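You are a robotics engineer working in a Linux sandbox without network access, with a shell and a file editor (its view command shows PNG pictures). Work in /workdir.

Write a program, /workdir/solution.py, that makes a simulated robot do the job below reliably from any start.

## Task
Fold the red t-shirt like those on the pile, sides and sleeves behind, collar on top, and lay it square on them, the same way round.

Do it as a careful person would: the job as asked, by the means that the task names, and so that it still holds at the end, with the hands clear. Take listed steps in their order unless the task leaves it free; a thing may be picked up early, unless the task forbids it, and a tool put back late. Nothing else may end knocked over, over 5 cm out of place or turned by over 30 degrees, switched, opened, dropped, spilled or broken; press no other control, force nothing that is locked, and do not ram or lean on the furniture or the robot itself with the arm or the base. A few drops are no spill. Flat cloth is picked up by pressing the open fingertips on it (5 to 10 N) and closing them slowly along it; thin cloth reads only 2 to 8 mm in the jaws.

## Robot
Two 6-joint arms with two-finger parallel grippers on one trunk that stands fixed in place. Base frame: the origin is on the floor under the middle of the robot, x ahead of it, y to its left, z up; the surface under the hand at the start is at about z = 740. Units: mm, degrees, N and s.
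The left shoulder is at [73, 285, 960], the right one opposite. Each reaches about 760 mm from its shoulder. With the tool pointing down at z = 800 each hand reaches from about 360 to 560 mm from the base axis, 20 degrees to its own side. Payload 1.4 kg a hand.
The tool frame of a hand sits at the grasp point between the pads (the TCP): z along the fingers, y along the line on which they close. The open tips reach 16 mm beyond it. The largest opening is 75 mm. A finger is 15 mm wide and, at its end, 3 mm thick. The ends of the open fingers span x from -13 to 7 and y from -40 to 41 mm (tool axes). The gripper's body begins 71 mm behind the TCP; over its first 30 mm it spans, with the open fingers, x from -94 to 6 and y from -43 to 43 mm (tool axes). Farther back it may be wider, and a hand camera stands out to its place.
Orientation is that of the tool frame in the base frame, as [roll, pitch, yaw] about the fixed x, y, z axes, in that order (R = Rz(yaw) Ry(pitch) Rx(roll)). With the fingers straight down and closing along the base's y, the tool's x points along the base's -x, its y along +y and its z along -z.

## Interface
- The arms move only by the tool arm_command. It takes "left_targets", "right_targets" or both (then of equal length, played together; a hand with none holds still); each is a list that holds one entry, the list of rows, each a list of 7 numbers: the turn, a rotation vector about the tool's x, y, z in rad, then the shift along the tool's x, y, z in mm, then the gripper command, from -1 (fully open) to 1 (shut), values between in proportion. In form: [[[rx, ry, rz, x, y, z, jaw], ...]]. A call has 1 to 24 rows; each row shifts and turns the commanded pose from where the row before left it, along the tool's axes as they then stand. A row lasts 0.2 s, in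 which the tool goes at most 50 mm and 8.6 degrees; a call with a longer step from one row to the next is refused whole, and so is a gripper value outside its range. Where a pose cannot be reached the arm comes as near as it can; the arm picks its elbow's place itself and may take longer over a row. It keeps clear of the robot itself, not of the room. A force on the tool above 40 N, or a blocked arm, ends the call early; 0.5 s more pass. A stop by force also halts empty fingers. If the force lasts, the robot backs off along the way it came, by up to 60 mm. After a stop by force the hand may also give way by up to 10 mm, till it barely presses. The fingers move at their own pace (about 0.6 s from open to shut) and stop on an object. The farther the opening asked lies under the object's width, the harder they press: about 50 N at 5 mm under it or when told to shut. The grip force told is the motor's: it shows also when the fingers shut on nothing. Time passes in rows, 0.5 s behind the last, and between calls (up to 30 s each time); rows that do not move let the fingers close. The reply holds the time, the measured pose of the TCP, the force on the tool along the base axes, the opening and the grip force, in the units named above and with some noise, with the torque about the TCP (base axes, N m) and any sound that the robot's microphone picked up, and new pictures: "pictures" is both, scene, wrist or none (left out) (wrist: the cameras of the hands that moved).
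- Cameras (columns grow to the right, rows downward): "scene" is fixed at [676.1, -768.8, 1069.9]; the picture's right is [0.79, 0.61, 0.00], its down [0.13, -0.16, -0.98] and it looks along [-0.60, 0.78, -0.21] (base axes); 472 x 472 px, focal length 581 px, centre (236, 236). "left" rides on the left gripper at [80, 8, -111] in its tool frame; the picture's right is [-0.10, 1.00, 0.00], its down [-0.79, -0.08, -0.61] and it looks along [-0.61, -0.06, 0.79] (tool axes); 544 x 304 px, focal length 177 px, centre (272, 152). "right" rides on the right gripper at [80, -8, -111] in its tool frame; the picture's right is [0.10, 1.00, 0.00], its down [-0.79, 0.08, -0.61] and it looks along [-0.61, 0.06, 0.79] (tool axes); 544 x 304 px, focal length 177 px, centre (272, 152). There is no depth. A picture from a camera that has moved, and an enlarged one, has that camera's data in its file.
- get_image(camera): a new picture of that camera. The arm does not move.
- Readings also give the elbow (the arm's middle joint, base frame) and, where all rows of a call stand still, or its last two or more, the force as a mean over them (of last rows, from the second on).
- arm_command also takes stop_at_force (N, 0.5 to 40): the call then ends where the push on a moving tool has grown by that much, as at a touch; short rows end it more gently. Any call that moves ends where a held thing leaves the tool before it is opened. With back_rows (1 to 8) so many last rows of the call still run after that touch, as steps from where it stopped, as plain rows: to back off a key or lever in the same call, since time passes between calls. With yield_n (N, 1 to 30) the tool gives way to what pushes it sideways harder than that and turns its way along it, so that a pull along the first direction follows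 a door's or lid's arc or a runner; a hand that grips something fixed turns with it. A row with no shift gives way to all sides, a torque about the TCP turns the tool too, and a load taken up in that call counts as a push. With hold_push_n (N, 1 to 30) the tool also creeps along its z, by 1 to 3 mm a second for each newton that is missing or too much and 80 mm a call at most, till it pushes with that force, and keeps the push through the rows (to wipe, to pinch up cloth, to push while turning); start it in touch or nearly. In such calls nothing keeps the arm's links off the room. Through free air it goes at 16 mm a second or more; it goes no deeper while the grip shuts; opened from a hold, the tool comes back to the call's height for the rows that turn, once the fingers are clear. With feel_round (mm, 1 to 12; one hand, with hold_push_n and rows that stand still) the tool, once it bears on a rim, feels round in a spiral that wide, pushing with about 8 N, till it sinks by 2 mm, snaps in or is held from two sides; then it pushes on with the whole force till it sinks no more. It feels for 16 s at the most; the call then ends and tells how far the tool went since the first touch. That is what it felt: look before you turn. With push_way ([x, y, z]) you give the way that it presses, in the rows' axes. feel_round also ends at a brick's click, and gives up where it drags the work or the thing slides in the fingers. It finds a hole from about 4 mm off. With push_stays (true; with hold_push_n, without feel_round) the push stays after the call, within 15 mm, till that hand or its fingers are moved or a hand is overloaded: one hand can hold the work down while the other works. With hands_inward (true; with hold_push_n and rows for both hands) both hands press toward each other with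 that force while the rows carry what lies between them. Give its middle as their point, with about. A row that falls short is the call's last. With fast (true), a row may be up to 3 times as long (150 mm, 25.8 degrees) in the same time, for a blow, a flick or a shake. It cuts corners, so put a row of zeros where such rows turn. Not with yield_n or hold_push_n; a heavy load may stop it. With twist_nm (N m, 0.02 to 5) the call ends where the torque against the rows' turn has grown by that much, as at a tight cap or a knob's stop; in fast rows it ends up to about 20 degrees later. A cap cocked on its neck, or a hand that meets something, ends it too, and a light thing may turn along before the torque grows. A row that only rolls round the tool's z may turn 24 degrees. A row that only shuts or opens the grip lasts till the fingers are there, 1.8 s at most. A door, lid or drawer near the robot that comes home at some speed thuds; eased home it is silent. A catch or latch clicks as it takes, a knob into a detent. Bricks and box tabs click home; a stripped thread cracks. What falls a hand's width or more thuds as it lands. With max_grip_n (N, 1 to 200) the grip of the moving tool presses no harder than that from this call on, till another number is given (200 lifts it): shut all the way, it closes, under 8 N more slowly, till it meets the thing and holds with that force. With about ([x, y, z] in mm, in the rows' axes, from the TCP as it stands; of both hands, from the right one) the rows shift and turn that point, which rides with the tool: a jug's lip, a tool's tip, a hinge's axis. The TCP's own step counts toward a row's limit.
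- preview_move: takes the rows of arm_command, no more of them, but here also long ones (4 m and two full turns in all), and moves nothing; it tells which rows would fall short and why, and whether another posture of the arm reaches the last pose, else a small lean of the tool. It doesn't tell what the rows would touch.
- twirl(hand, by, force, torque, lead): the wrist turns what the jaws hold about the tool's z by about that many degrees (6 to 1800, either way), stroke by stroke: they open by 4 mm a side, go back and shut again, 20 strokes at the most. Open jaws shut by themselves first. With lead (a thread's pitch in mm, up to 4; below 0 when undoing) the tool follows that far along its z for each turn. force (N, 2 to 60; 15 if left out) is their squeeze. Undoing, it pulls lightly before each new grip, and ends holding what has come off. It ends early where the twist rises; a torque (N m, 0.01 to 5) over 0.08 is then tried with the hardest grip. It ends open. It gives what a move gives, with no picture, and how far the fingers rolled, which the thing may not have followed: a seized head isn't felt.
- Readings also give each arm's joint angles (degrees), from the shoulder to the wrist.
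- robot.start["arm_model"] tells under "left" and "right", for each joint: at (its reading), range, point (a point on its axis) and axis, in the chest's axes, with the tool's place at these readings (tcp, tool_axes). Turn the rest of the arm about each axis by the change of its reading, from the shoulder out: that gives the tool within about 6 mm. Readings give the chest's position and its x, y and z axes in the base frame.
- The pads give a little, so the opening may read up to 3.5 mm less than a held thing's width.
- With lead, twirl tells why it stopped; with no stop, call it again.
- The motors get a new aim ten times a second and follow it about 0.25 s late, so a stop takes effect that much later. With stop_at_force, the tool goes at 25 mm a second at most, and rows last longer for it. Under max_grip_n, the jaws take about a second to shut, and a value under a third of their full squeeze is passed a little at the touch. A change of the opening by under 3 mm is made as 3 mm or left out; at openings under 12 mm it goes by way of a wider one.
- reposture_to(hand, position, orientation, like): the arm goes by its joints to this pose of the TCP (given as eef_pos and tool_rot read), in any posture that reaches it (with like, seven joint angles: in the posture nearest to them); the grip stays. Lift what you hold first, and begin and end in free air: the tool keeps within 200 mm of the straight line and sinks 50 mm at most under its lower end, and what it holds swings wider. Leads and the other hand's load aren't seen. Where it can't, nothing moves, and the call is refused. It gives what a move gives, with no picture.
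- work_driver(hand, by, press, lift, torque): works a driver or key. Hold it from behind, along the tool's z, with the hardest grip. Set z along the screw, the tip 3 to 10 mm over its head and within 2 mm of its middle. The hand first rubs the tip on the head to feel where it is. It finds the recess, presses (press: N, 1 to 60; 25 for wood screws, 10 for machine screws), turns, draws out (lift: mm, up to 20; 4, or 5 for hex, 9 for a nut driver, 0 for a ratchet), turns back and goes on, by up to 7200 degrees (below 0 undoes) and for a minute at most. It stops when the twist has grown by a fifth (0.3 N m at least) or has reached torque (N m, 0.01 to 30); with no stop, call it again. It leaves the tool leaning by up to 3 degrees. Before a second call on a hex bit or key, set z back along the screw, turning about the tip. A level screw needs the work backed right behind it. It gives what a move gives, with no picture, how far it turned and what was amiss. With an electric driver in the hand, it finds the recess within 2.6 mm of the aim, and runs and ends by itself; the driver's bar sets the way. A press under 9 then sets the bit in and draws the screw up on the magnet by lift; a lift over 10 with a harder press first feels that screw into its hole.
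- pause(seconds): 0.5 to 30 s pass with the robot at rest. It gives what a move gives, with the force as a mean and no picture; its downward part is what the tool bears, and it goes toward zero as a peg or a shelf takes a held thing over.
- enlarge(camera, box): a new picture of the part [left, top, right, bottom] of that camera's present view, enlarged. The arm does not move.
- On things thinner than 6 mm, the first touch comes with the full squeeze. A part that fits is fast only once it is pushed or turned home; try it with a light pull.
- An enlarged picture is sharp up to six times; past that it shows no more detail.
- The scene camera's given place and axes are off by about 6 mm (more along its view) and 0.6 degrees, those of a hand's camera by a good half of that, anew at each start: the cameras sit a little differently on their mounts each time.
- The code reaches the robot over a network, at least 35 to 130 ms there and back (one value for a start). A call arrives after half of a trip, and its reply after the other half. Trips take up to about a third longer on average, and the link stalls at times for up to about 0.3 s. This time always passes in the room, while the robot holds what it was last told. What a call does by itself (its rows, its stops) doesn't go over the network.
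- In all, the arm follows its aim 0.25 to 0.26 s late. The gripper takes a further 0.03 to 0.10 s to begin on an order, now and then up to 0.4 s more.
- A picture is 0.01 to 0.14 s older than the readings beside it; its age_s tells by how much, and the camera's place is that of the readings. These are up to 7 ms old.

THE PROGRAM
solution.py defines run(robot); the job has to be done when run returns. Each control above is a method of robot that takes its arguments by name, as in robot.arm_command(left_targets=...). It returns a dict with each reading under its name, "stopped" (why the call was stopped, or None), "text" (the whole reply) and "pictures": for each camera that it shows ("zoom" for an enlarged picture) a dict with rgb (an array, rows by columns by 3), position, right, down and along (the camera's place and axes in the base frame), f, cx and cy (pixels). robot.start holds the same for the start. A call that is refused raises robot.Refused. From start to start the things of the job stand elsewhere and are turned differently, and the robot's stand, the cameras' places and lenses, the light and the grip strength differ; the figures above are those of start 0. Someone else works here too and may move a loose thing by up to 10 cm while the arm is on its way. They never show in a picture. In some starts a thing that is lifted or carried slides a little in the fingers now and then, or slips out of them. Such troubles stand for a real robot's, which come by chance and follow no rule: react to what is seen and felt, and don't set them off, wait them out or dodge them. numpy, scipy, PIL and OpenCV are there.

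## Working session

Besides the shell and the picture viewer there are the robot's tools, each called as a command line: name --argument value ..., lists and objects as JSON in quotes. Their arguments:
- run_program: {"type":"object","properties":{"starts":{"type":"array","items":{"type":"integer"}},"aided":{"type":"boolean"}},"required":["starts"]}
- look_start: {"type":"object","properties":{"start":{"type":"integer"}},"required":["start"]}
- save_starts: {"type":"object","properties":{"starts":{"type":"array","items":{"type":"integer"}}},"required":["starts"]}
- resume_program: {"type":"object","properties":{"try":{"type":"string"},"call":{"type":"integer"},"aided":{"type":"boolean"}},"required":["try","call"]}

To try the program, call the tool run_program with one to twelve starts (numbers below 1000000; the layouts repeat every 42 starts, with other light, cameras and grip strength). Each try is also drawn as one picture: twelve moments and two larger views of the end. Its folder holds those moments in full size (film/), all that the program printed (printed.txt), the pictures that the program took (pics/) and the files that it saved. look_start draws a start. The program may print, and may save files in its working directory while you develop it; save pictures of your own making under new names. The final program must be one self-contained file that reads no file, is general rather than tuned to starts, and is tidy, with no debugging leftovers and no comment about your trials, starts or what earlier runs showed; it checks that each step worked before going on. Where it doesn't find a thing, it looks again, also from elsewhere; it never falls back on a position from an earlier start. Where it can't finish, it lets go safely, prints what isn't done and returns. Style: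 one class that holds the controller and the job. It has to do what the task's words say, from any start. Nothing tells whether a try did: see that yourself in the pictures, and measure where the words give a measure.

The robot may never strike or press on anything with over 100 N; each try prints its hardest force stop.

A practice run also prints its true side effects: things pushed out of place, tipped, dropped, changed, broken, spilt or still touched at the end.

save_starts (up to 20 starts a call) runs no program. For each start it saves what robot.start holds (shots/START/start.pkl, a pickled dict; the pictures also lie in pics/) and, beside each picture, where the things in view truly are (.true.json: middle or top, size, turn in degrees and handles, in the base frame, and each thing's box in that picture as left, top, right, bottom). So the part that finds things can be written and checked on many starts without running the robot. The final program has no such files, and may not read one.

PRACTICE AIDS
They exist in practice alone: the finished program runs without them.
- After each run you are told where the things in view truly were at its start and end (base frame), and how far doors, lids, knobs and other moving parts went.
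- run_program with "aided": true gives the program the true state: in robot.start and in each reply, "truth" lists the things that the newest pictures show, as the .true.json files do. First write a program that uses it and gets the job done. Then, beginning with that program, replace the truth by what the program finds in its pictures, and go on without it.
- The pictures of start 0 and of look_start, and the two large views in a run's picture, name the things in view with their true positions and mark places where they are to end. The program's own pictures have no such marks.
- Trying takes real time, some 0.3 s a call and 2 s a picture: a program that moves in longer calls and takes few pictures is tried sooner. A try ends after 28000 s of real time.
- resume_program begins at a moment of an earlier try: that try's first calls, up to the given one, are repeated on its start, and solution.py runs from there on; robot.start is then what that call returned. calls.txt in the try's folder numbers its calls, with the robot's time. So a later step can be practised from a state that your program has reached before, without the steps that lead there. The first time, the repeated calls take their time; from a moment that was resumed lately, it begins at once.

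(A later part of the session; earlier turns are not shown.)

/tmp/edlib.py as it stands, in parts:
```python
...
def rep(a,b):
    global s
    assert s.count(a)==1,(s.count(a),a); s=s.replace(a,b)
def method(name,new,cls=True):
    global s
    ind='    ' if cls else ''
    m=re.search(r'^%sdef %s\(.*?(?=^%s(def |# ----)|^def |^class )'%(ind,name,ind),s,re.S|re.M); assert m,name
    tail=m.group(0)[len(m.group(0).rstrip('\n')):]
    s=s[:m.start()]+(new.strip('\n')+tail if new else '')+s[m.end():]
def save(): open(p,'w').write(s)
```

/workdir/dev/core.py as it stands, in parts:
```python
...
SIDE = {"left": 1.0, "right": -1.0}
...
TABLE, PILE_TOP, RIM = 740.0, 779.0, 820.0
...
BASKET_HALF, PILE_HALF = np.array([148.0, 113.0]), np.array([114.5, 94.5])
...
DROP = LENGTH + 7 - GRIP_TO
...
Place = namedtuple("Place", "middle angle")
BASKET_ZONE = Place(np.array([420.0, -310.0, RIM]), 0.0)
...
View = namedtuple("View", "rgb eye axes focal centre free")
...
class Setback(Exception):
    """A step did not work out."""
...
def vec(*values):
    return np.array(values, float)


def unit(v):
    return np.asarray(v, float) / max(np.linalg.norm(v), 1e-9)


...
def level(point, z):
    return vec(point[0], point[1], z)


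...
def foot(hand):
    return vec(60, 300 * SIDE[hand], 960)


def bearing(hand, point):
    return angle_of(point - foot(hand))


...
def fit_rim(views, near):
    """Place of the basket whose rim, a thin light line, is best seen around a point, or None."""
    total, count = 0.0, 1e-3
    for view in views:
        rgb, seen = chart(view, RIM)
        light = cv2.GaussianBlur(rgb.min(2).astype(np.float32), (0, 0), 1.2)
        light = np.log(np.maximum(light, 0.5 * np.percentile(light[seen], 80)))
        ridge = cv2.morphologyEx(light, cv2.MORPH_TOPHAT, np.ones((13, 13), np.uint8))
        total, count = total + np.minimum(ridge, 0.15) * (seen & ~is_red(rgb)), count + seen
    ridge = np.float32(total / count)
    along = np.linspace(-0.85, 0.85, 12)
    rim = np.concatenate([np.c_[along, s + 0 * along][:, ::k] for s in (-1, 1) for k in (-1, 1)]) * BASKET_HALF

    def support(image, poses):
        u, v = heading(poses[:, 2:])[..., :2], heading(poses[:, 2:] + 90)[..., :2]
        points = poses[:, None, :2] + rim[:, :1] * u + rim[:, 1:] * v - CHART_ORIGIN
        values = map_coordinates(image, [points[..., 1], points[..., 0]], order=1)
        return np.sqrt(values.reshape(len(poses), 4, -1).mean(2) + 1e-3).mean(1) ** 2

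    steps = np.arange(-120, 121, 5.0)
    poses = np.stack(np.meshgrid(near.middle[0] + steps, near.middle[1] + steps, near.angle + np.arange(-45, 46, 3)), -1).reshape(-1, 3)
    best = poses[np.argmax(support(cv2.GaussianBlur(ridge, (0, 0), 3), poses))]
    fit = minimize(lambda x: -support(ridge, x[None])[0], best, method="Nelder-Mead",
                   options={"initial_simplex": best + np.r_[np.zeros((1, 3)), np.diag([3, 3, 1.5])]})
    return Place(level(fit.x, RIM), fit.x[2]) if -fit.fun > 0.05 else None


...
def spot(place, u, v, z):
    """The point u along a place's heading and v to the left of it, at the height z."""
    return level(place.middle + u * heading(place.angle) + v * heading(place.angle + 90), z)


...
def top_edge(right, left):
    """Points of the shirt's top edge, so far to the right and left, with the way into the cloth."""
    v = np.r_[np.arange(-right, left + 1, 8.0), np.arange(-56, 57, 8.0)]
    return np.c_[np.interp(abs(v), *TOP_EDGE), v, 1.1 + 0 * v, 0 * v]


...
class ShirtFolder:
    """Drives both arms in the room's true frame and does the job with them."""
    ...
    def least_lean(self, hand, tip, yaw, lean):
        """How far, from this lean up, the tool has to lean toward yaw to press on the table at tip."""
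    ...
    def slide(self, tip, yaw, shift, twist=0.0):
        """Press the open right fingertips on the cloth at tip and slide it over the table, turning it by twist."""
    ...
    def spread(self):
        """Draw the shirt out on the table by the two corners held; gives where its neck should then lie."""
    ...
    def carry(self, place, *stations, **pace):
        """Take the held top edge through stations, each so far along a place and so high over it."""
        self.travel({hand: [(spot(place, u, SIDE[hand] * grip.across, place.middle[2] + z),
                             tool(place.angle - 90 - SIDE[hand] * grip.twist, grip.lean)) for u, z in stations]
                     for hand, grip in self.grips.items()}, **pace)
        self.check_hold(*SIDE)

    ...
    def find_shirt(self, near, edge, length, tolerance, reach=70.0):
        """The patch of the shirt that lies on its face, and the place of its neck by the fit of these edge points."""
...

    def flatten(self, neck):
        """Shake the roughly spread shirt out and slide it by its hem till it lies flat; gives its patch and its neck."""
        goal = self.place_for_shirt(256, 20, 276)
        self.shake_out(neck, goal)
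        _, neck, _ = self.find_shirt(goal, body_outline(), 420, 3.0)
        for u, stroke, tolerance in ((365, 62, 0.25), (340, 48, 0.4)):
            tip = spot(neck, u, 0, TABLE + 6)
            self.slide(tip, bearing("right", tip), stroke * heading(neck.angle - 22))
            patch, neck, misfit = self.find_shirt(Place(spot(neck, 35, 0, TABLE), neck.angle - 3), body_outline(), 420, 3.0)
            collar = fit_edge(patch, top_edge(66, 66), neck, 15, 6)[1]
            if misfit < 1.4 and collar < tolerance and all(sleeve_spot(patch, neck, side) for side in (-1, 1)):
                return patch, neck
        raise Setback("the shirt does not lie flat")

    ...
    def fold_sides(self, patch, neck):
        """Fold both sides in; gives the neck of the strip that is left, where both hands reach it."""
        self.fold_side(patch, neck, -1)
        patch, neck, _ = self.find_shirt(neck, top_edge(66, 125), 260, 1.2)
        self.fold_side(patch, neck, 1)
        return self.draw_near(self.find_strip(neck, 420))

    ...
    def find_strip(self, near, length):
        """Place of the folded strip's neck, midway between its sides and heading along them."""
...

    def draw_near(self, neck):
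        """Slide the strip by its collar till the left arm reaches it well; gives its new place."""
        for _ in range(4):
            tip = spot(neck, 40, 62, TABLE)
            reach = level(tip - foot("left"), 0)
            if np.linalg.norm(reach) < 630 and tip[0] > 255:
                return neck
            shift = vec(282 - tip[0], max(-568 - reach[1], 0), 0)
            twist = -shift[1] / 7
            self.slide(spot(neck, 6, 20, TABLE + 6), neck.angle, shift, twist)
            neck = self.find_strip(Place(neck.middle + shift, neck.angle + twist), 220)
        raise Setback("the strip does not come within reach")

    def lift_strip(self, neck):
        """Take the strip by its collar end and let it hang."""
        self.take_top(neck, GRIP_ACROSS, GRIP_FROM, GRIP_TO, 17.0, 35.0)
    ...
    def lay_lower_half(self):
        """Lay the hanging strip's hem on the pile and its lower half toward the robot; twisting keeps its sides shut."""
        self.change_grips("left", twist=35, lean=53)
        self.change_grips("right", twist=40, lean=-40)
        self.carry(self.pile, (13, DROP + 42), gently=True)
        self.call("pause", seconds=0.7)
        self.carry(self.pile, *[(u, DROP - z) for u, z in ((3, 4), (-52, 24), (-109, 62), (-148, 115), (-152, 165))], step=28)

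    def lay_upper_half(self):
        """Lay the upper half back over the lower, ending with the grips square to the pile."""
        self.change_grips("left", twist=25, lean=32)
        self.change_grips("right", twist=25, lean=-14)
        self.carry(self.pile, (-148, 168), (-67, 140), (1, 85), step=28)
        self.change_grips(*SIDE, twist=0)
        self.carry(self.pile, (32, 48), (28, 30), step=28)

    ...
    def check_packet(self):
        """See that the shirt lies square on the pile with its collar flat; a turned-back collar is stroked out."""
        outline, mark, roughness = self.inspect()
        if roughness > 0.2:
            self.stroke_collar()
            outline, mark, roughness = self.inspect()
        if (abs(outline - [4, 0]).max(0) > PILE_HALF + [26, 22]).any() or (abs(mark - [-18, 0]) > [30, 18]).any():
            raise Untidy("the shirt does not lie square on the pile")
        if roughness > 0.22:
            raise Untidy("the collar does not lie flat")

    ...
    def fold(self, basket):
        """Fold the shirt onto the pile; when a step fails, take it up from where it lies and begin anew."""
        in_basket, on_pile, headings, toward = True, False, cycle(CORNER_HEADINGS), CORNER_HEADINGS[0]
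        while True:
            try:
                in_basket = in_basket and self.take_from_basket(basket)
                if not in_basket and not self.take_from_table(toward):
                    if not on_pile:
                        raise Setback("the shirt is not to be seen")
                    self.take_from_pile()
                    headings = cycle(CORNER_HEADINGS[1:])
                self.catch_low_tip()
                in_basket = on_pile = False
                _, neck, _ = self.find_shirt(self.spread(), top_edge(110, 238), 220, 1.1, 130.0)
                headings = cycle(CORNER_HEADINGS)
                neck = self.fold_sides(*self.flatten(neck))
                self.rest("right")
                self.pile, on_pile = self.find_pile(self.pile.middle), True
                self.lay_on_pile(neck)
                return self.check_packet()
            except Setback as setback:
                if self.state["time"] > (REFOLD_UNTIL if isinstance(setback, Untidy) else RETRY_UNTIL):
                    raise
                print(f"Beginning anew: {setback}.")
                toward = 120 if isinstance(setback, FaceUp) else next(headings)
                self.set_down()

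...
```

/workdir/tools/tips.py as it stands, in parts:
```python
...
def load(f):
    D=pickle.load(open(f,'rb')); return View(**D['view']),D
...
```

View /workdir/view/m.jpg

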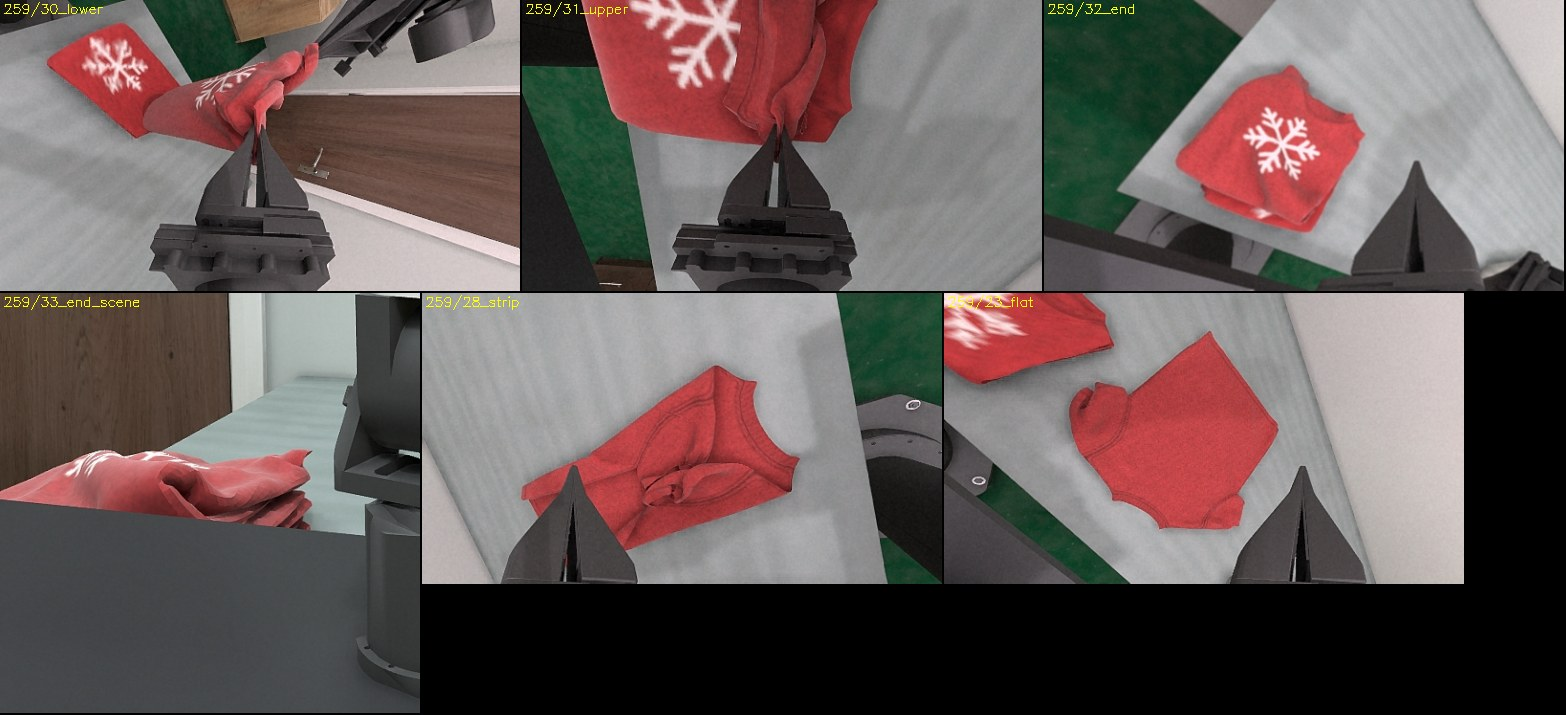

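```bash
cd /workdir; cp dev/core.py dev/core29.py; cat /tmp/edlib.py; cat dev/exp27.py; cat tools/f.py | head -80
cat > /tmp/reach.py <<'E'
import sys; sys.path[:0]=['/workdir/dev']
from core import *
s=ShirtFolder.__new__(ShirtFolder); s.error={h:np.zeros(15) for h in SIDE}
for ang in (20,33,45):
  for x in (260,300,340):
    best=None
    for y in np.arange(-230,-400,-2.):
        tip=vec(x,y,752); tw=min(14,ang-90-bearing('left',tip)); yaw=ang-90-tw
        try: s.least_lean('left',tip,yaw,38); best=y
        except Setback: break
    print(ang,x,best,best and round(np.hypot(x-60,best-300)))
E
python3 /tmp/reach.py; grep -h "first neck" runs/02[6-9]_*/log.txt | cut -c1-90 | head -70
```

```text
import re
p='/workdir/dev/core.py'; s=open(p).read()
def rep(a,b):
    global s
    assert s.count(a)==1,(s.count(a),a); s=s.replace(a,b)
def method(name,new,cls=True):
    global s
    ind='    ' if cls else ''
    m=re.search(r'^%sdef %s\(.*?(?=^%s(def |# ----)|^def |^class )'%(ind,name,ind),s,re.S|re.M); assert m,name
    tail=m.group(0)[len(m.group(0).rstrip('\n')):]
    s=s[:m.start()]+(new.strip('\n')+tail if new else '')+s[m.end():]
def save(): open(p,'w').write(s)
import sys; sys.path.insert(0,'/workdir/dev')
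from lab import *
class Exp(Lab):
    def job(s): s.work(); s.say('FINISHED')
    def take_top(s,*a): super().take_top(*a); s.say('grips',[(int(g.twist),g.lean) for g in s.grips.values()])
    def carry(s,P,*st,**k):
        super().carry(P,*st,**k)
        if s.tag in('lower','upper'):
            s.note(str(st[-1][0]))
            if not s.dry and st[-1][0] in(13,28): s.snap('right')
    def release(s): super().release(); s.note('RELEASED')
    def check_packet(s):
        core.REFOLD_UNTIL=0; super().check_packet()
run=quiet(Exp)
import sys; sys.path.insert(0,'/workdir/dev')
from dry import *
FAIL=os.environ.get('FAIL','')
class D(solution.Exp):
    fails=0
    def snap(s,h,points=None): return None
    def survey(s,N,U,V):
        s.jaw={h:0. for h in SIDE}; s.swing({"left": s.solve("left", vec(380, 70, 1000), tool(-70, 25))}); s.look('right',region(N,U,V,TABLE))
        if s.tag=='regrip' and not FAIL: raise Setback('none')
        h=[(0,0),(-3,25),(-13,51),(33,132),(92,238),(185,198),(169,162),(418,152)] if s.tag in('first','flat','shaken','half','regrip') else [(0,0),(-3,25),(-13,51),(8,88),(410,95)]
        pts=h+[(u,-v) for u,v in h[::-1]]
        if s.tag=='regrip': pts=[(0,0),(-13,51),(92,238),(185,198),(420,110),(110,-200),(33,-132),(-13,-51)]; N=Place(vec(297,-400,740),35)
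        return filled(np.int32([spot(N,u,v,0)[:2]-CHART_ORIGIN for u,v in pts]),CHART_SIZE[::-1]),False
    def check_hold(s,*h):
        if s.tag==FAIL and s.fails<2: s.fails+=1; raise Setback('test')
    def calibrate(s):
        s.jaw={h:0. for h in SIDE}; s.rest(*SIDE); return np.array(s.things['pile']['centre'])-[52,0,0]
    def find_pile(s,n): s.look('left',area(n,150,150,780)); P=s.things['pile']; return Place(level(P['centre'],PILE_TOP),P['yaw']+90)
    def find_basket(s,n,*a):
        s.look('right',area(n.middle,150,130,790)); B=s.things['basket']; return Place(level(B['centre'],RIM),(B['yaw']+90)%180-90) if n is BASKET_ZONE else n
    def take_from_basket(s,b):
        old=core.chart; rgb=np.zeros(CHART_SIZE[::-1]+(3,),np.uint8); cv2.fillPoly(rgb,[np.int32([spot(b,u,v,0)[:2]-CHART_ORIGIN for u,v in((-89,-53),(60,-60),(60,60),(-40,60))])],(200,50,50))
        core.chart=lambda *a:(rgb,None); r=super().take_from_basket(b); core.chart=old; return r
    def inspect(s): s.rest('right'); s.look("left", area(s.pile.middle, 160, 150, PILE_TOP + 10)); s.rest('left'); return np.array([[100.,90],[-100,-90]]),vec(-24,0),.1
    def sight_low_tip(s,b=None):
        h='left'; p,R=s.pose(h); e=p+R@vec(80,0,-127); t=vec(430,-185*SIDE[h],950 if h=='left' else 900); return e,unit(t-e)
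import traceback
for n in map(int,sys.argv[1:]):
    os.makedirs(f'/tmp/fk/start{n}',exist_ok=True); os.chdir(f'/tmp/fk/start{n}'); f=Fake(n); j=f.job=D(f); print('=====',n,j.things['pile']['centre'],j.things['pile']['yaw']+90,end=' ')
    try: j.job()
    except Exception: print('Error',j.tag,traceback.format_exc()[-350:].replace('\n',' '))
    print('===== t',round(f.st['time']))
20 260 -348.0 678
20 300 -334.0 678
20 340 -318.0 678
33 260 -348.0 678
33 300 -334.0 678
33 340 -318.0 678
45 260 -344.0 674
45 300 -332.0 676
45 340 -316.0 677
155 first neck [0, 8] [ 281. -356.] 33.1 misfit 0.44 [[433, 110, 2], [161, 105, 22], [124,
479 first neck [131, -53] [ 425. -336.] 33.8 misfit 2.10 [[263, 157, 6], [19, 177, 13], [-
162 first neck [-4, 6] [ 279. -365.] 31.2 misfit 0.59 [[415, 121, 20], [113, 106, 15], [11
153 first neck [5, 12] [ 284. -350.] 32.9 misfit 0.24 [[433, 112, 3], [153, 98, 24], [119,
170 first neck [-3, -1] [ 284. -365.] 31.9 misfit 0.33 [[426, 138, 2], [161, 101, 20], [11
510 first neck [57, -20] [ 344. -349.] -4.0 misfit 2.42 [[162, 292, 10], [-15, 237, 10], [
165 first neck [0, 1] [ 285. -362.] 33.5 misfit 0.34 [[419, 119, 4], [123, 108, 17], [104,
156 first neck [-4, 3] [ 281. -363.] 33.6 misfit 0.54 [[432, 116, 8], [150, 107, 16], [118
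518 first neck [1, -57] [ 318. -411.] 33.9 misfit 0.19 [[404, 155, 2], [113, 142, 14], [45
151 first neck [-4, -2] [ 284. -369.] 35.4 misfit 0.32 [[418, 102, 9], [116, 99, 13], [120
470 first neck [132, -22] [ 409. -310.] 32.8 misfit 1.97 [[233, 144, 5], [41, 146, 20], [-
160 first neck [-2, -2] [ 285. -391.] 34.2 misfit 0.38 [[426, 120, 5], [136, 104, 13], [97
478 first neck [136, -85] [ 446. -386.] 39.5 misfit 1.52 [[298, 170, 2], [114, 218, 2], [-
151 first neck [-5, 1] [ 281. -391.] 35.3 misfit 0.54 [[428, 97, 11], [154, 106, 19], [117
157 first neck [-4, -1] [ 283. -401.] 34.6 misfit 0.35 [[421, 120, 8], [138, 104, 17], [11
525 first neck [33, 2] [ 313. -380.] 24.5 misfit 1.64 [[355, 188, 10], [67, 113, 15], [67,
158 first neck [-5, -9] [ 286. -432.] 34.9 misfit 0.36 [[433, 107, 9], [156, 104, 18], [12
459 first neck [114, -4] [ 383. -360.] 26.1 misfit 2.09 [[265, 139, 12], [25, 145, 2], [-2
542 first neck [54, -22] [ 343. -408.] 9.9 misfit 2.52 [[141, -126, 8], [-39, 20, 13], [10
159 first neck [-1, 71] [ 246. -359.] 3.7 misfit 1.94 [[60, 220, 47], [-10, -54, 2], [237,
252 first neck [-9, -27] [ 293. -445.] 29.7 misfit 1.45 [[109, 260, 2], [-39, -22, 3], [12
449 first neck [47, -62] [ 359. -443.] 49.6 misfit 2.21 [[77, 70, 3], [9, -169, 5], [-34, 
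152 first neck [-5, -3] [ 283. -368.] 35.3 misfit 0.49 [[420, 117, 3], [135, 107, 17], [10
438 first neck [12, -91] [ 346. -433.] 34.0 misfit 1.63 [[324, 144, 12], [136, 163, 12], [
508 first neck [64, -86] [ 386. -401.] 16.9 misfit 1.88 [[275, 280, 2], [-20, 164, 6], [52
586 first neck [13, -53] [ 326. -400.] 32.2 misfit 0.44 [[357, 177, 2], [81, 112, 15], [70
164 first neck [4, -2] [ 290. -363.] 33.4 misfit 0.25 [[432, 106, 8], [165, 106, 13], [110
439 first neck [38, -24] [ 331. -363.] -8.2 misfit 1.54 [[159, 233, 11], [39, 217, 2], [-1
507 first neck [2, -53] [ 317. -406.] 37.8 misfit 0.34 [[434, 118, 7], [172, 123, 7], [51,
146 first neck [2, 1] [ 287. -367.] 33.3 misfit 0.25 [[423, 117, 9], [121, 108, 17], [106,
482 first neck [115, -7] [ 386. -312.] 21.6 misfit 2.21 [[273, 123, 12], [45, 157, 2], [-9
548 first neck [96, 10] [ 361. -308.] 16.2 misfit 2.51 [[243, 141, 16], [39, 141, 2], [-71
618 first neck [31, -82] [ 356. -421.] 33.7 misfit 0.54 [[379, 191, 18], [82, 184, 9], [-8
151 first neck [6, 9] [ 286. -352.] 31.9 misfit 0.32 [[399, 131, 5], [137, 103, 17], [107,
499 first neck [6, -3] [ 293. -362.] 31.0 misfit 0.65 [[400, 134, 19], [105, 101, 15], [96
156 first neck [-6, -7] [ 285. -409.] 34.3 misfit 0.27 [[428, 131, 4], [151, 103, 23], [10
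257 first neck [22, -69] [ 342. -446.] 17.9 misfit 1.39 [[296, 250, 3], [80, 231, 12], [18
324 first neck [43, -42] [ 345. -412.] 14.2 misfit 1.13 [[269, 263, 6], [82, 237, 12], [25
392 first neck [91, -18] [ 372. -366.] 26.0 misfit 2.30 [[50, -171, 6], [120, -52, 1], [28
459 first neck [114, -63] [ 416. -391.] 34.7 misfit 2.08 [[13, 173, 6], [276, 180, 9], [25
529 first neck [6, -24] [ 304. -417.] 31.5 misfit 0.41 [[88, 113, 2], [406, 154, 11], [103
159 first neck [-5, -2] [ 282. -367.] 36.5 misfit 0.43 [[432, 97, 13], [157, 106, 22], [11
446 first neck [88, -21] [ 371. -333.] 18.4 misfit 2.41 [[242, 147, 27], [48, 163, 2], [-6
519 first neck [57, -94] [ 385. -411.] 36.6 misfit 2.05 [[265, 187, 2], [174, 191, 2], [8,
590 first neck [78, -33] [ 369. -349.] 6.1 misfit 2.01 [[135, 195, 2], [67, 145, 2], [-9, 
664 first neck [39, -127] [ 388. -449.] 41.1 misfit 1.27 [[255, 126, 13], [154, 118, 11], 
738 first neck [122, -60] [ 421. -347.] 21.6 misfit 2.35 [[2, -84, 36], [112, -46, 2], [23
152 first neck [2, 4] [ 285. -359.] 34.5 misfit 0.35 [[415, 107, 3], [147, 107, 16], [110,
433 first neck [0, 57] [ 254. -315.] 13.7 misfit 1.83 [[122, 189, 2], [266, 157, 5], [68, 
539 first neck [66, -150] [ 423. -453.] 47.8 misfit 1.65 [[326, 181, 15], [301, 139, 1], [
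613 first neck [71, -156] [ 431. -455.] 42.3 misfit 1.56 [[346, 195, 12], [291, 119, 30], 
151 first neck [-2, -2] [ 285. -379.] 35.5 misfit 0.37 [[423, 100, 5], [139, 107, 14], [11
441 first neck [102, -24] [ 384. -340.] 34.5 misfit 2.10 [[291, 94, 8], [47, 155, 4], [-11
497 first neck [-3, -44] [ 308. -413.] 38.4 misfit 0.40 [[412, 140, 18], [159, 131, 13], [
152 first neck [-3, -10] [ 289. -373.] 38.1 misfit 0.40 [[425, 79, 13], [154, 107, 22], [1
422 first neck [34, -129] [ 384. -453.] 30.6 misfit 2.04 [[287, 197, 20], [165, 215, 2], [
490 first neck [58, -135] [ 408. -445.] 32.0 misfit 2.26 [[278, 194, 9], [179, 221, 2], [-
553 first neck [80, -22] [ 365. -338.] -10.1 misfit 1.40 [[66, 194, 2], [41, 143, 11], [-1
624 first neck [49, -56] [ 358. -384.] 0.8 misfit 1.78 [[119, 185, 6], [65, 143, 16], [-14
686 first neck [57, -87] [ 381. -405.] 31.3 misfit 1.55 [[0, -46, 2], [13, 23, 4], [290, 1
157 first neck [6, -14] [ 299. -371.] 38.9 misfit 0.40 [[423, 80, 12], [149, 107, 18], [88
506 first neck [91, 26] [ 348. -292.] 6.7 misfit 2.05 [[256, 187, 2], [-7, 162, 5], [-85, 
574 first neck [5, -51] [ 318. -403.] 33.9 misfit 0.25 [[419, 151, 7], [100, 139, 10], [53
156 first neck [0, -2] [ 287. -425.] 33.6 misfit 0.34 [[419, 111, 2], [114, 104, 17], [105
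440 first neck [97, -5] [ 370. -370.] 16.6 misfit 2.52 [[215, 134, 16], [67, 138, 2], [-47
514 first neck [21, -89] [ 352. -482.] 49.3 misfit 0.68 [[409, 73, 8], [198, 105, 15], [-1
156 first neck [-9, -10] [ 284. -431.] 36.2 misfit 0.29 [[430, 108, 9], [158, 101, 22], [1
534 first neck [35, -78] [ 358. -466.] 22.2 misfit 1.81 [[233, 149, 2], [93, 159, 5], [-33
609 first neck [4, -16] [ 298. -432.] 21.7 misfit 0.81 [[348, 207, 7], [94, 97, 10], [105,
161 first neck [1, 1] [ 286. -362.] 32.0 misfit 0.27 [[430, 122, 13], [158, 102, 23], [113
```

```bash
cd /workdir; cat > /tmp/e30.py <<'E'
exec(open('/tmp/edlib.py').read())
method('draw_near','''
    def draw_near(self, neck):
        """Slide the strip by its collar till the left arm reaches it well; gives its new place.

        The hand goes farther than the cloth is to go, since the soft arm and the cloth lag behind.
        """
        for again in range(5):
            tip = spot(neck, 40, 62, TABLE)
            reach = level(tip - foot("left"), 0)
            if np.linalg.norm(reach) < 630 + 3 * again and tip[0] > 255:
                return neck
            shift = vec(282 - tip[0], max(-568 - reach[1], 0), 0)
            neck = self.find_strip(self.drag(neck, 6, 20, shift + (6 + 10 * again) * unit(shift)), 220)
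        raise Setback("the strip does not come within reach")
''')
rep('''    def flatten(self, neck):
''','''    def drag(self, neck, u, v, shift):
        """Slide the shirt by the point so far along and across from its neck; gives where the neck should then lie."""
        twist = -shift[1] / 7
        self.slide(spot(neck, u, v, TABLE + 6), neck.angle, shift, twist)
        return Place(neck.middle + shift, neck.angle + twist)

    def find_shoulders(self, near):
        """Place of the roughly spread shirt's neck; one that lies too far off for the left arm is slid nearer."""
        _, neck, _ = self.find_shirt(near, top_edge(110, 238), 220, 1.1, 130.0)
        reach = level(spot(neck, 60, 132, TABLE) - foot("left"), 0)
        if np.linalg.norm(reach) > 660:
            _, neck, _ = self.find_shirt(self.drag(neck, 60, 100, 610 * unit(reach) - reach), top_edge(110, 140), 220, 1.1)
        return neck

    def flatten(self, neck):
''')
rep('''                _, neck, _ = self.find_shirt(self.spread(), top_edge(110, 238), 220, 1.1, 130.0)
''','''                neck = self.find_shoulders(self.spread())
''')
rep('self.carry(self.pile, (13, DROP + 42), gently=True)','self.carry(self.pile, (23, DROP + 42), gently=True)')
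rep('((3, 4), (-52, 24), (-109, 62), (-148, 115), (-152, 165))','((13, 4), (-42, 24), (-99, 62), (-138, 115), (-142, 165))')
rep('(-148, 168), (-67, 140), (1, 85), step=28','(-138, 168), (-60, 140), (4, 85), step=28')
rep('(32, 48), (28, 30), step=28','(34, 48), (30, 30), step=28')
rep('if (abs(outline - [4, 0]).max(0) > PILE_HALF + [26, 22]).any() or (abs(mark - [-18, 0]) > [30, 18]).any():',
    'if (abs(outline).max(0) > PILE_HALF + [27, 24]).any() or (abs(mark - [-22, 0]) > [33, 19]).any():')
save()
E
python3 /tmp/e30.py; diff dev/core29.py dev/core.py; sed -i 's/in(13,28)/in(23,30)/' dev/exp27.py; cp dev/exp27.py solution.py; time python3 -W ignore tools/f.py 21 22 16 11 12 19 | grep -oE "===== .{0,48}|FAKE.*|Error.*|Not done.*|Beginning.*|SHORT.*|.*shift.*"; python3 -m pyflakes dev/core.py 2>&1 | head
```

```text
963a964,977
>     def drag(self, neck, u, v, shift):
>         """Slide the shirt by the point so far along and across from its neck; gives where the neck should then lie."""
>         twist = -shift[1] / 7
>         self.slide(spot(neck, u, v, TABLE + 6), neck.angle, shift, twist)
>         return Place(neck.middle + shift, neck.angle + twist)
> 
>     def find_shoulders(self, near):
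>         """Place of the roughly spread shirt's neck; one that lies too far off for the left arm is slid nearer."""
>         _, neck, _ = self.find_shirt(near, top_edge(110, 238), 220, 1.1, 130.0)
>         reach = level(spot(neck, 60, 132, TABLE) - foot("left"), 0)
>         if np.linalg.norm(reach) > 660:
>             _, neck, _ = self.find_shirt(self.drag(neck, 60, 100, 610 * unit(reach) - reach), top_edge(110, 140), 220, 1.1)
>         return neck
> 
1028,1029c1042,1046
<         """Slide the strip by its collar till the left arm reaches it well; gives its new place."""
<         for _ in range(4):
---
>         """Slide the strip by its collar till the left arm reaches it well; gives its new place.
> 
>         The hand goes farther than the cloth is to go, since the soft arm and the cloth lag behind.
>         """
>         for again in range(5):
1032c1049
<             if np.linalg.norm(reach) < 630 and tip[0] > 255:
---
>             if np.linalg.norm(reach) < 630 + 3 * again and tip[0] > 255:
1035,1037c1052
<             twist = -shift[1] / 7
<             self.slide(spot(neck, 6, 20, TABLE + 6), neck.angle, shift, twist)
<             neck = self.find_strip(Place(neck.middle + shift, neck.angle + twist), 220)
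---
>             neck = self.find_strip(self.drag(neck, 6, 20, shift + (6 + 10 * again) * unit(shift)), 220)
1051c1066
<         self.carry(self.pile, (13, DROP + 42), gently=True)
---
>         self.carry(self.pile, (23, DROP + 42), gently=True)
1053c1068
<         self.carry(self.pile, *[(u, DROP - z) for u, z in ((3, 4), (-52, 24), (-109, 62), (-148, 115), (-152, 165))], step=28)
---
>         self.carry(self.pile, *[(u, DROP - z) for u, z in ((13, 4), (-42, 24), (-99, 62), (-138, 115), (-142, 165))], step=28)
1059c1074
<         self.carry(self.pile, (-148, 168), (-67, 140), (1, 85), step=28)
---
>         self.carry(self.pile, (-138, 168), (-60, 140), (4, 85), step=28)
1061c1076
<         self.carry(self.pile, (32, 48), (28, 30), step=28)
---
>         self.carry(self.pile, (34, 48), (30, 30), step=28)
1112c1127
<         if (abs(outline - [4, 0]).max(0) > PILE_HALF + [26, 22]).any() or (abs(mark - [-18, 0]) > [30, 18]).any():
---
>         if (abs(outline).max(0) > PILE_HALF + [27, 24]).any() or (abs(mark - [-22, 0]) > [33, 19]).any():
1132c1147
<                 _, neck, _ = self.find_shirt(self.spread(), top_edge(110, 238), 220, 1.1, 130.0)
---
>                 neck = self.find_shoulders(self.spread())
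===== 21 [364.0, -70.0, 771.0] 6.0 3 cal off [-0.3  5.
FAKE shake {'left pile': -3, 'right table': -1}
114 wipe shift [62. -2. -0.]
163 drag shift [-24. 109.   0.]
===== t 250
===== 22 [343.0, -64.0, 771.0] 5.0 3 cal off [-0.2  4.
FAKE shake {'right table': -1}
118 wipe shift [62. -2. -0.]
169 drag shift [-25. 101.   0.]
===== t 256
===== 16 [359.0, -51.0, 771.0] 5.0 3 cal off [-0.2  4.
FAKE shake {'right table': -1}
112 wipe shift [62. -2. -0.]
163 drag shift [-25.  88.   0.]
===== t 250
===== 11 [359.0, -45.0, 771.0] 2.0 3 cal off [-0.   1.
FAKE shake {'right table': -1}
113 wipe shift [62. -2. -0.]
163 drag shift [-26.  76.   0.]
===== t 254
===== 12 [340.0, 11.0, 771.0] -1.0 3 cal off [-0.  -0.
FAKE shake {'right table': -1}
117 wipe shift [62. -2. -0.]
===== t 238
===== 19 [359.0, 11.0, 771.0] 1.0 3 cal off [-0.   0.9
FAKE shake {'right table': -1}
112 wipe shift [62. -2. -0.]
160 drag shift [-28.  15.   0.]
===== t 242
python3.13: No module named pyflakes
real	0m17.428s
user	0m17.365s
sys	0m0.160s
```

```bash
cd /workdir; cat > /tmp/un.py <<'E'
import ast,re,collections
src=open('/workdir/dev/core.py').read(); t=ast.parse(src)
names=collections.Counter(re.findall(r'[A-Za-z_]\w*',src))
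for n in ast.walk(t):
    if isinstance(n,(ast.FunctionDef,ast.ClassDef)) and names[n.name]<2: print('unused def',n.name)
    if isinstance(n,(ast.Import,ast.ImportFrom)):
        for a in n.names:
            if names[a.asname or a.name]<2: print('unused import',a.name)
for n in t.body:
    if isinstance(n,ast.Assign):
        for x in ast.walk(n.targets[0]):
            if isinstance(x,ast.Name) and names[x.id]<2: print('unused const',x.id)
for f in ast.walk(t):
    if isinstance(f,ast.FunctionDef):
        st={x.id for x in ast.walk(f) if isinstance(x,ast.Name) and isinstance(x.ctx,ast.Store)}|{a.arg for a in f.args.args}
        ld={x.id for x in ast.walk(f) if isinstance(x,ast.Name) and isinstance(x.ctx,ast.Load)}
        if st-ld-{'_','self'}: print(f.name,'unused',st-ld-{'_','self'})
print(max(map(len,src.splitlines())),[i+1 for i,l in enumerate(src.splitlines()) if len(l)>128])
E
python3 /tmp/un.py
sed 's/^import traceback$/import traceback\n_sp=D.spread\ndef sp(s):\n    n=_sp(s); s.tag="first"; return Place(n.middle+vec(50,-80,0),n.angle+float(os.environ.get("DA",0)))\nD.spread=sp\n_sl=D.slide\ndef sl(s,*a):\n    t=s.tag; _sl(s,*a)\n    if t=="first": s.tag=t\nD.slide=sl/' tools/f.py > tools/f2.py; for da in 0 15 -12; do DA=$da python3 -W ignore tools/f2.py 21 11 3 12 | grep -oE "===== .{0,28}|FAKE.*|Error.*|Not done.*|Beginning.*|SHORT.*|.*drag shift.*|.*first neck.{0,40}|.*shake grips.*"; done
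```

```text
unused def __init__
136 [279]
===== 21 [364.0, -70.0, 771.0] 6.0
75 first neck [-1, 0] [ 335. -502.] 33.0 misfit 0.03 
75 drag shift [-34.  90.   0.]
91 first neck [-1, 0] [ 299. -414.] 20.2 misfit 0.03 
105 shake grips [(-3, 38), (25, -14)]
FAKE shake {'right table': -1}
174 drag shift [-24. 109.   0.]
===== t 261
===== 11 [359.0, -45.0, 771.0] 2.0
77 first neck [-1, 0] [ 335. -470.] 32.9 misfit 0.03 
77 drag shift [-25.  61.   0.]
96 first neck [-1, 0] [ 309. -409.] 24.0 misfit 0.04 
110 shake grips [(0, 38), (25, -14)]
FAKE shake {'right table': -1}
182 drag shift [-26.  76.   0.]
===== t 273
===== 3 [360.0, -21.0, 771.0] 9.0 
74 first neck [-1, 0] [ 335. -459.] 32.9 misfit 0.04 
74 drag shift [-21.  51.   0.]
88 first neck [-1, 0] [ 312. -408.] 25.6 misfit 0.03 
102 shake grips [(1, 38), (25, -14)]
FAKE shake {'right table': -1}
172 drag shift [-26.  65.   0.]
===== t 258
===== 12 [340.0, 11.0, 771.0] -1.0
81 first neck [-1, 0] [ 335. -444.] 32.9 misfit 0.03 
96 shake grips [(10, 38), (25, -7)]
FAKE shake {'right table': -1}
===== t 239
===== 21 [364.0, -70.0, 771.0] 6.0
75 first neck [-1, 0] [ 335. -503.] 48.1 misfit 0.03 
75 drag shift [-29.  89.   0.]
91 first neck [-1, 0] [ 305. -414.] 35.5 misfit 0.04 
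105 shake grips [(14, 38), (25, -14)]
FAKE shake {'left pile': -4, 'right table': -1}
175 drag shift [-24. 109.   0.]
===== t 262
===== 11 [359.0, -45.0, 771.0] 2.0
73 first neck [-1, 0] [ 335. -470.] 48.0 misfit 0.03 
73 drag shift [-20.  60.   0.]
89 first neck [-1, 0] [ 314. -411.] 39.2 misfit 0.03 
104 shake grips [(14, 38), (25, -14)]
FAKE shake {'right table': -1}
176 drag shift [-26.  76.   0.]
===== t 267
===== 3 [360.0, -21.0, 771.0] 9.0 
77 first neck [-1, 0] [ 335. -459.] 48.0 misfit 0.03 
77 drag shift [-17.  50.   0.]
92 first neck [-1, 0] [ 317. -410.] 40.8 misfit 0.03 
104 shake grips [(14, 38), (25, -14)]
FAKE shake {'right table': -1}
174 drag shift [-26.  65.   0.]
===== t 261
===== 12 [340.0, 11.0, 771.0] -1.0
77 first neck [-1, 0] [ 335. -444.] 48.1 misfit 0.03 
91 shake grips [(14, 38), (25, -7)]
FAKE shake {'right table': -1}
===== t 234
===== 21 [364.0, -70.0, 771.0] 6.0
75 first neck [-1, 0] [ 335. -503.] 20.9 misfit 0.03 
75 drag shift [-42.  98.   0.]
88 first neck [-1, 0] [ 291. -405.] 6.9 misfit 0.03 [
101 shake grips [(-18, 38), (25, -14)]
FAKE shake {'right table': -1}
171 drag shift [-24. 109.   0.]
===== t 258
===== 11 [359.0, -45.0, 771.0] 2.0
77 first neck [-1, 0] [ 335. -470.] 20.8 misfit 0.03 
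77 drag shift [-32.  70.   0.]
93 first neck [-1, 0] [ 302. -401.] 10.8 misfit 0.03 
106 shake grips [(-15, 38), (25, -14)]
FAKE shake {'right table': -1}
179 drag shift [-26.  76.   0.]
===== t 270
===== 3 [360.0, -21.0, 771.0] 9.0 
78 first neck [-1, 0] [ 335. -459.] 20.8 misfit 0.03 
78 drag shift [-28.  60.   0.]
94 first neck [-1, 0] [ 306. -399.] 12.2 misfit 0.04 
107 shake grips [(-14, 38), (25, -14)]
FAKE shake {'right table': -1}
176 drag shift [-26.  65.   0.]
===== t 263
===== 12 [340.0, 11.0, 771.0] -1.0
77 first neck [-1, 0] [ 335. -443.] 20.9 misfit 0.03 
77 drag shift [-22.  47.   0.]
92 first neck [-1, 0] [ 311. -396.] 14.0 misfit 0.04 
106 shake grips [(-12, 38), (25, -14)]
FAKE shake {'right table': -1}
===== t 248
```

```bash
cd /workdir; python3 - <<'E'
exec(open('/tmp/edlib.py').read())
rep('''    poses = np.stack(np.meshgrid(near.middle[0] + steps, near.middle[1] + steps, near.angle + np.arange(-45, 46, 3)), -1).reshape(-1, 3)
''','''    grid = np.meshgrid(near.middle[0] + steps, near.middle[1] + steps, near.angle + np.arange(-45, 46, 3))
    poses = np.stack(grid, -1).reshape(-1, 3)
''')
save()
E
python3 - <<'E'
import sys,glob,pickle; sys.path[:0]=['/workdir/dev']
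from core import *
d=pickle.load(open('/workdir/runs/029_start258/14_basket.pkl','rb')); print(fit_rim([View(**d['view'])],BASKET_ZONE), d['things']['basket']['centre'],d['things']['basket']['yaw'])
E
cp dev/core.py dev/core30.py; cp dev/core.py solution.py; python3 -c "import solution; print(solution.run)"; grep -n "open(\|import " solution.py
```

```text
Place(middle=array([ 411.88938395, -293.04146607,  820.        ]), angle=np.float64(-9.221581474646712)) [408.0, -294.0, 780.0] 171.0
<function run at 0x7fdd636036a0>
2:from collections import namedtuple
3:from contextlib import suppress
4:from itertools import cycle, product
6:import cv2
7:import numpy as np
8:from scipy.ndimage import map_coordinates
9:from scipy.optimize import least_squares, minimize
10:from scipy.spatial.transform import Rotation, Slerp
```

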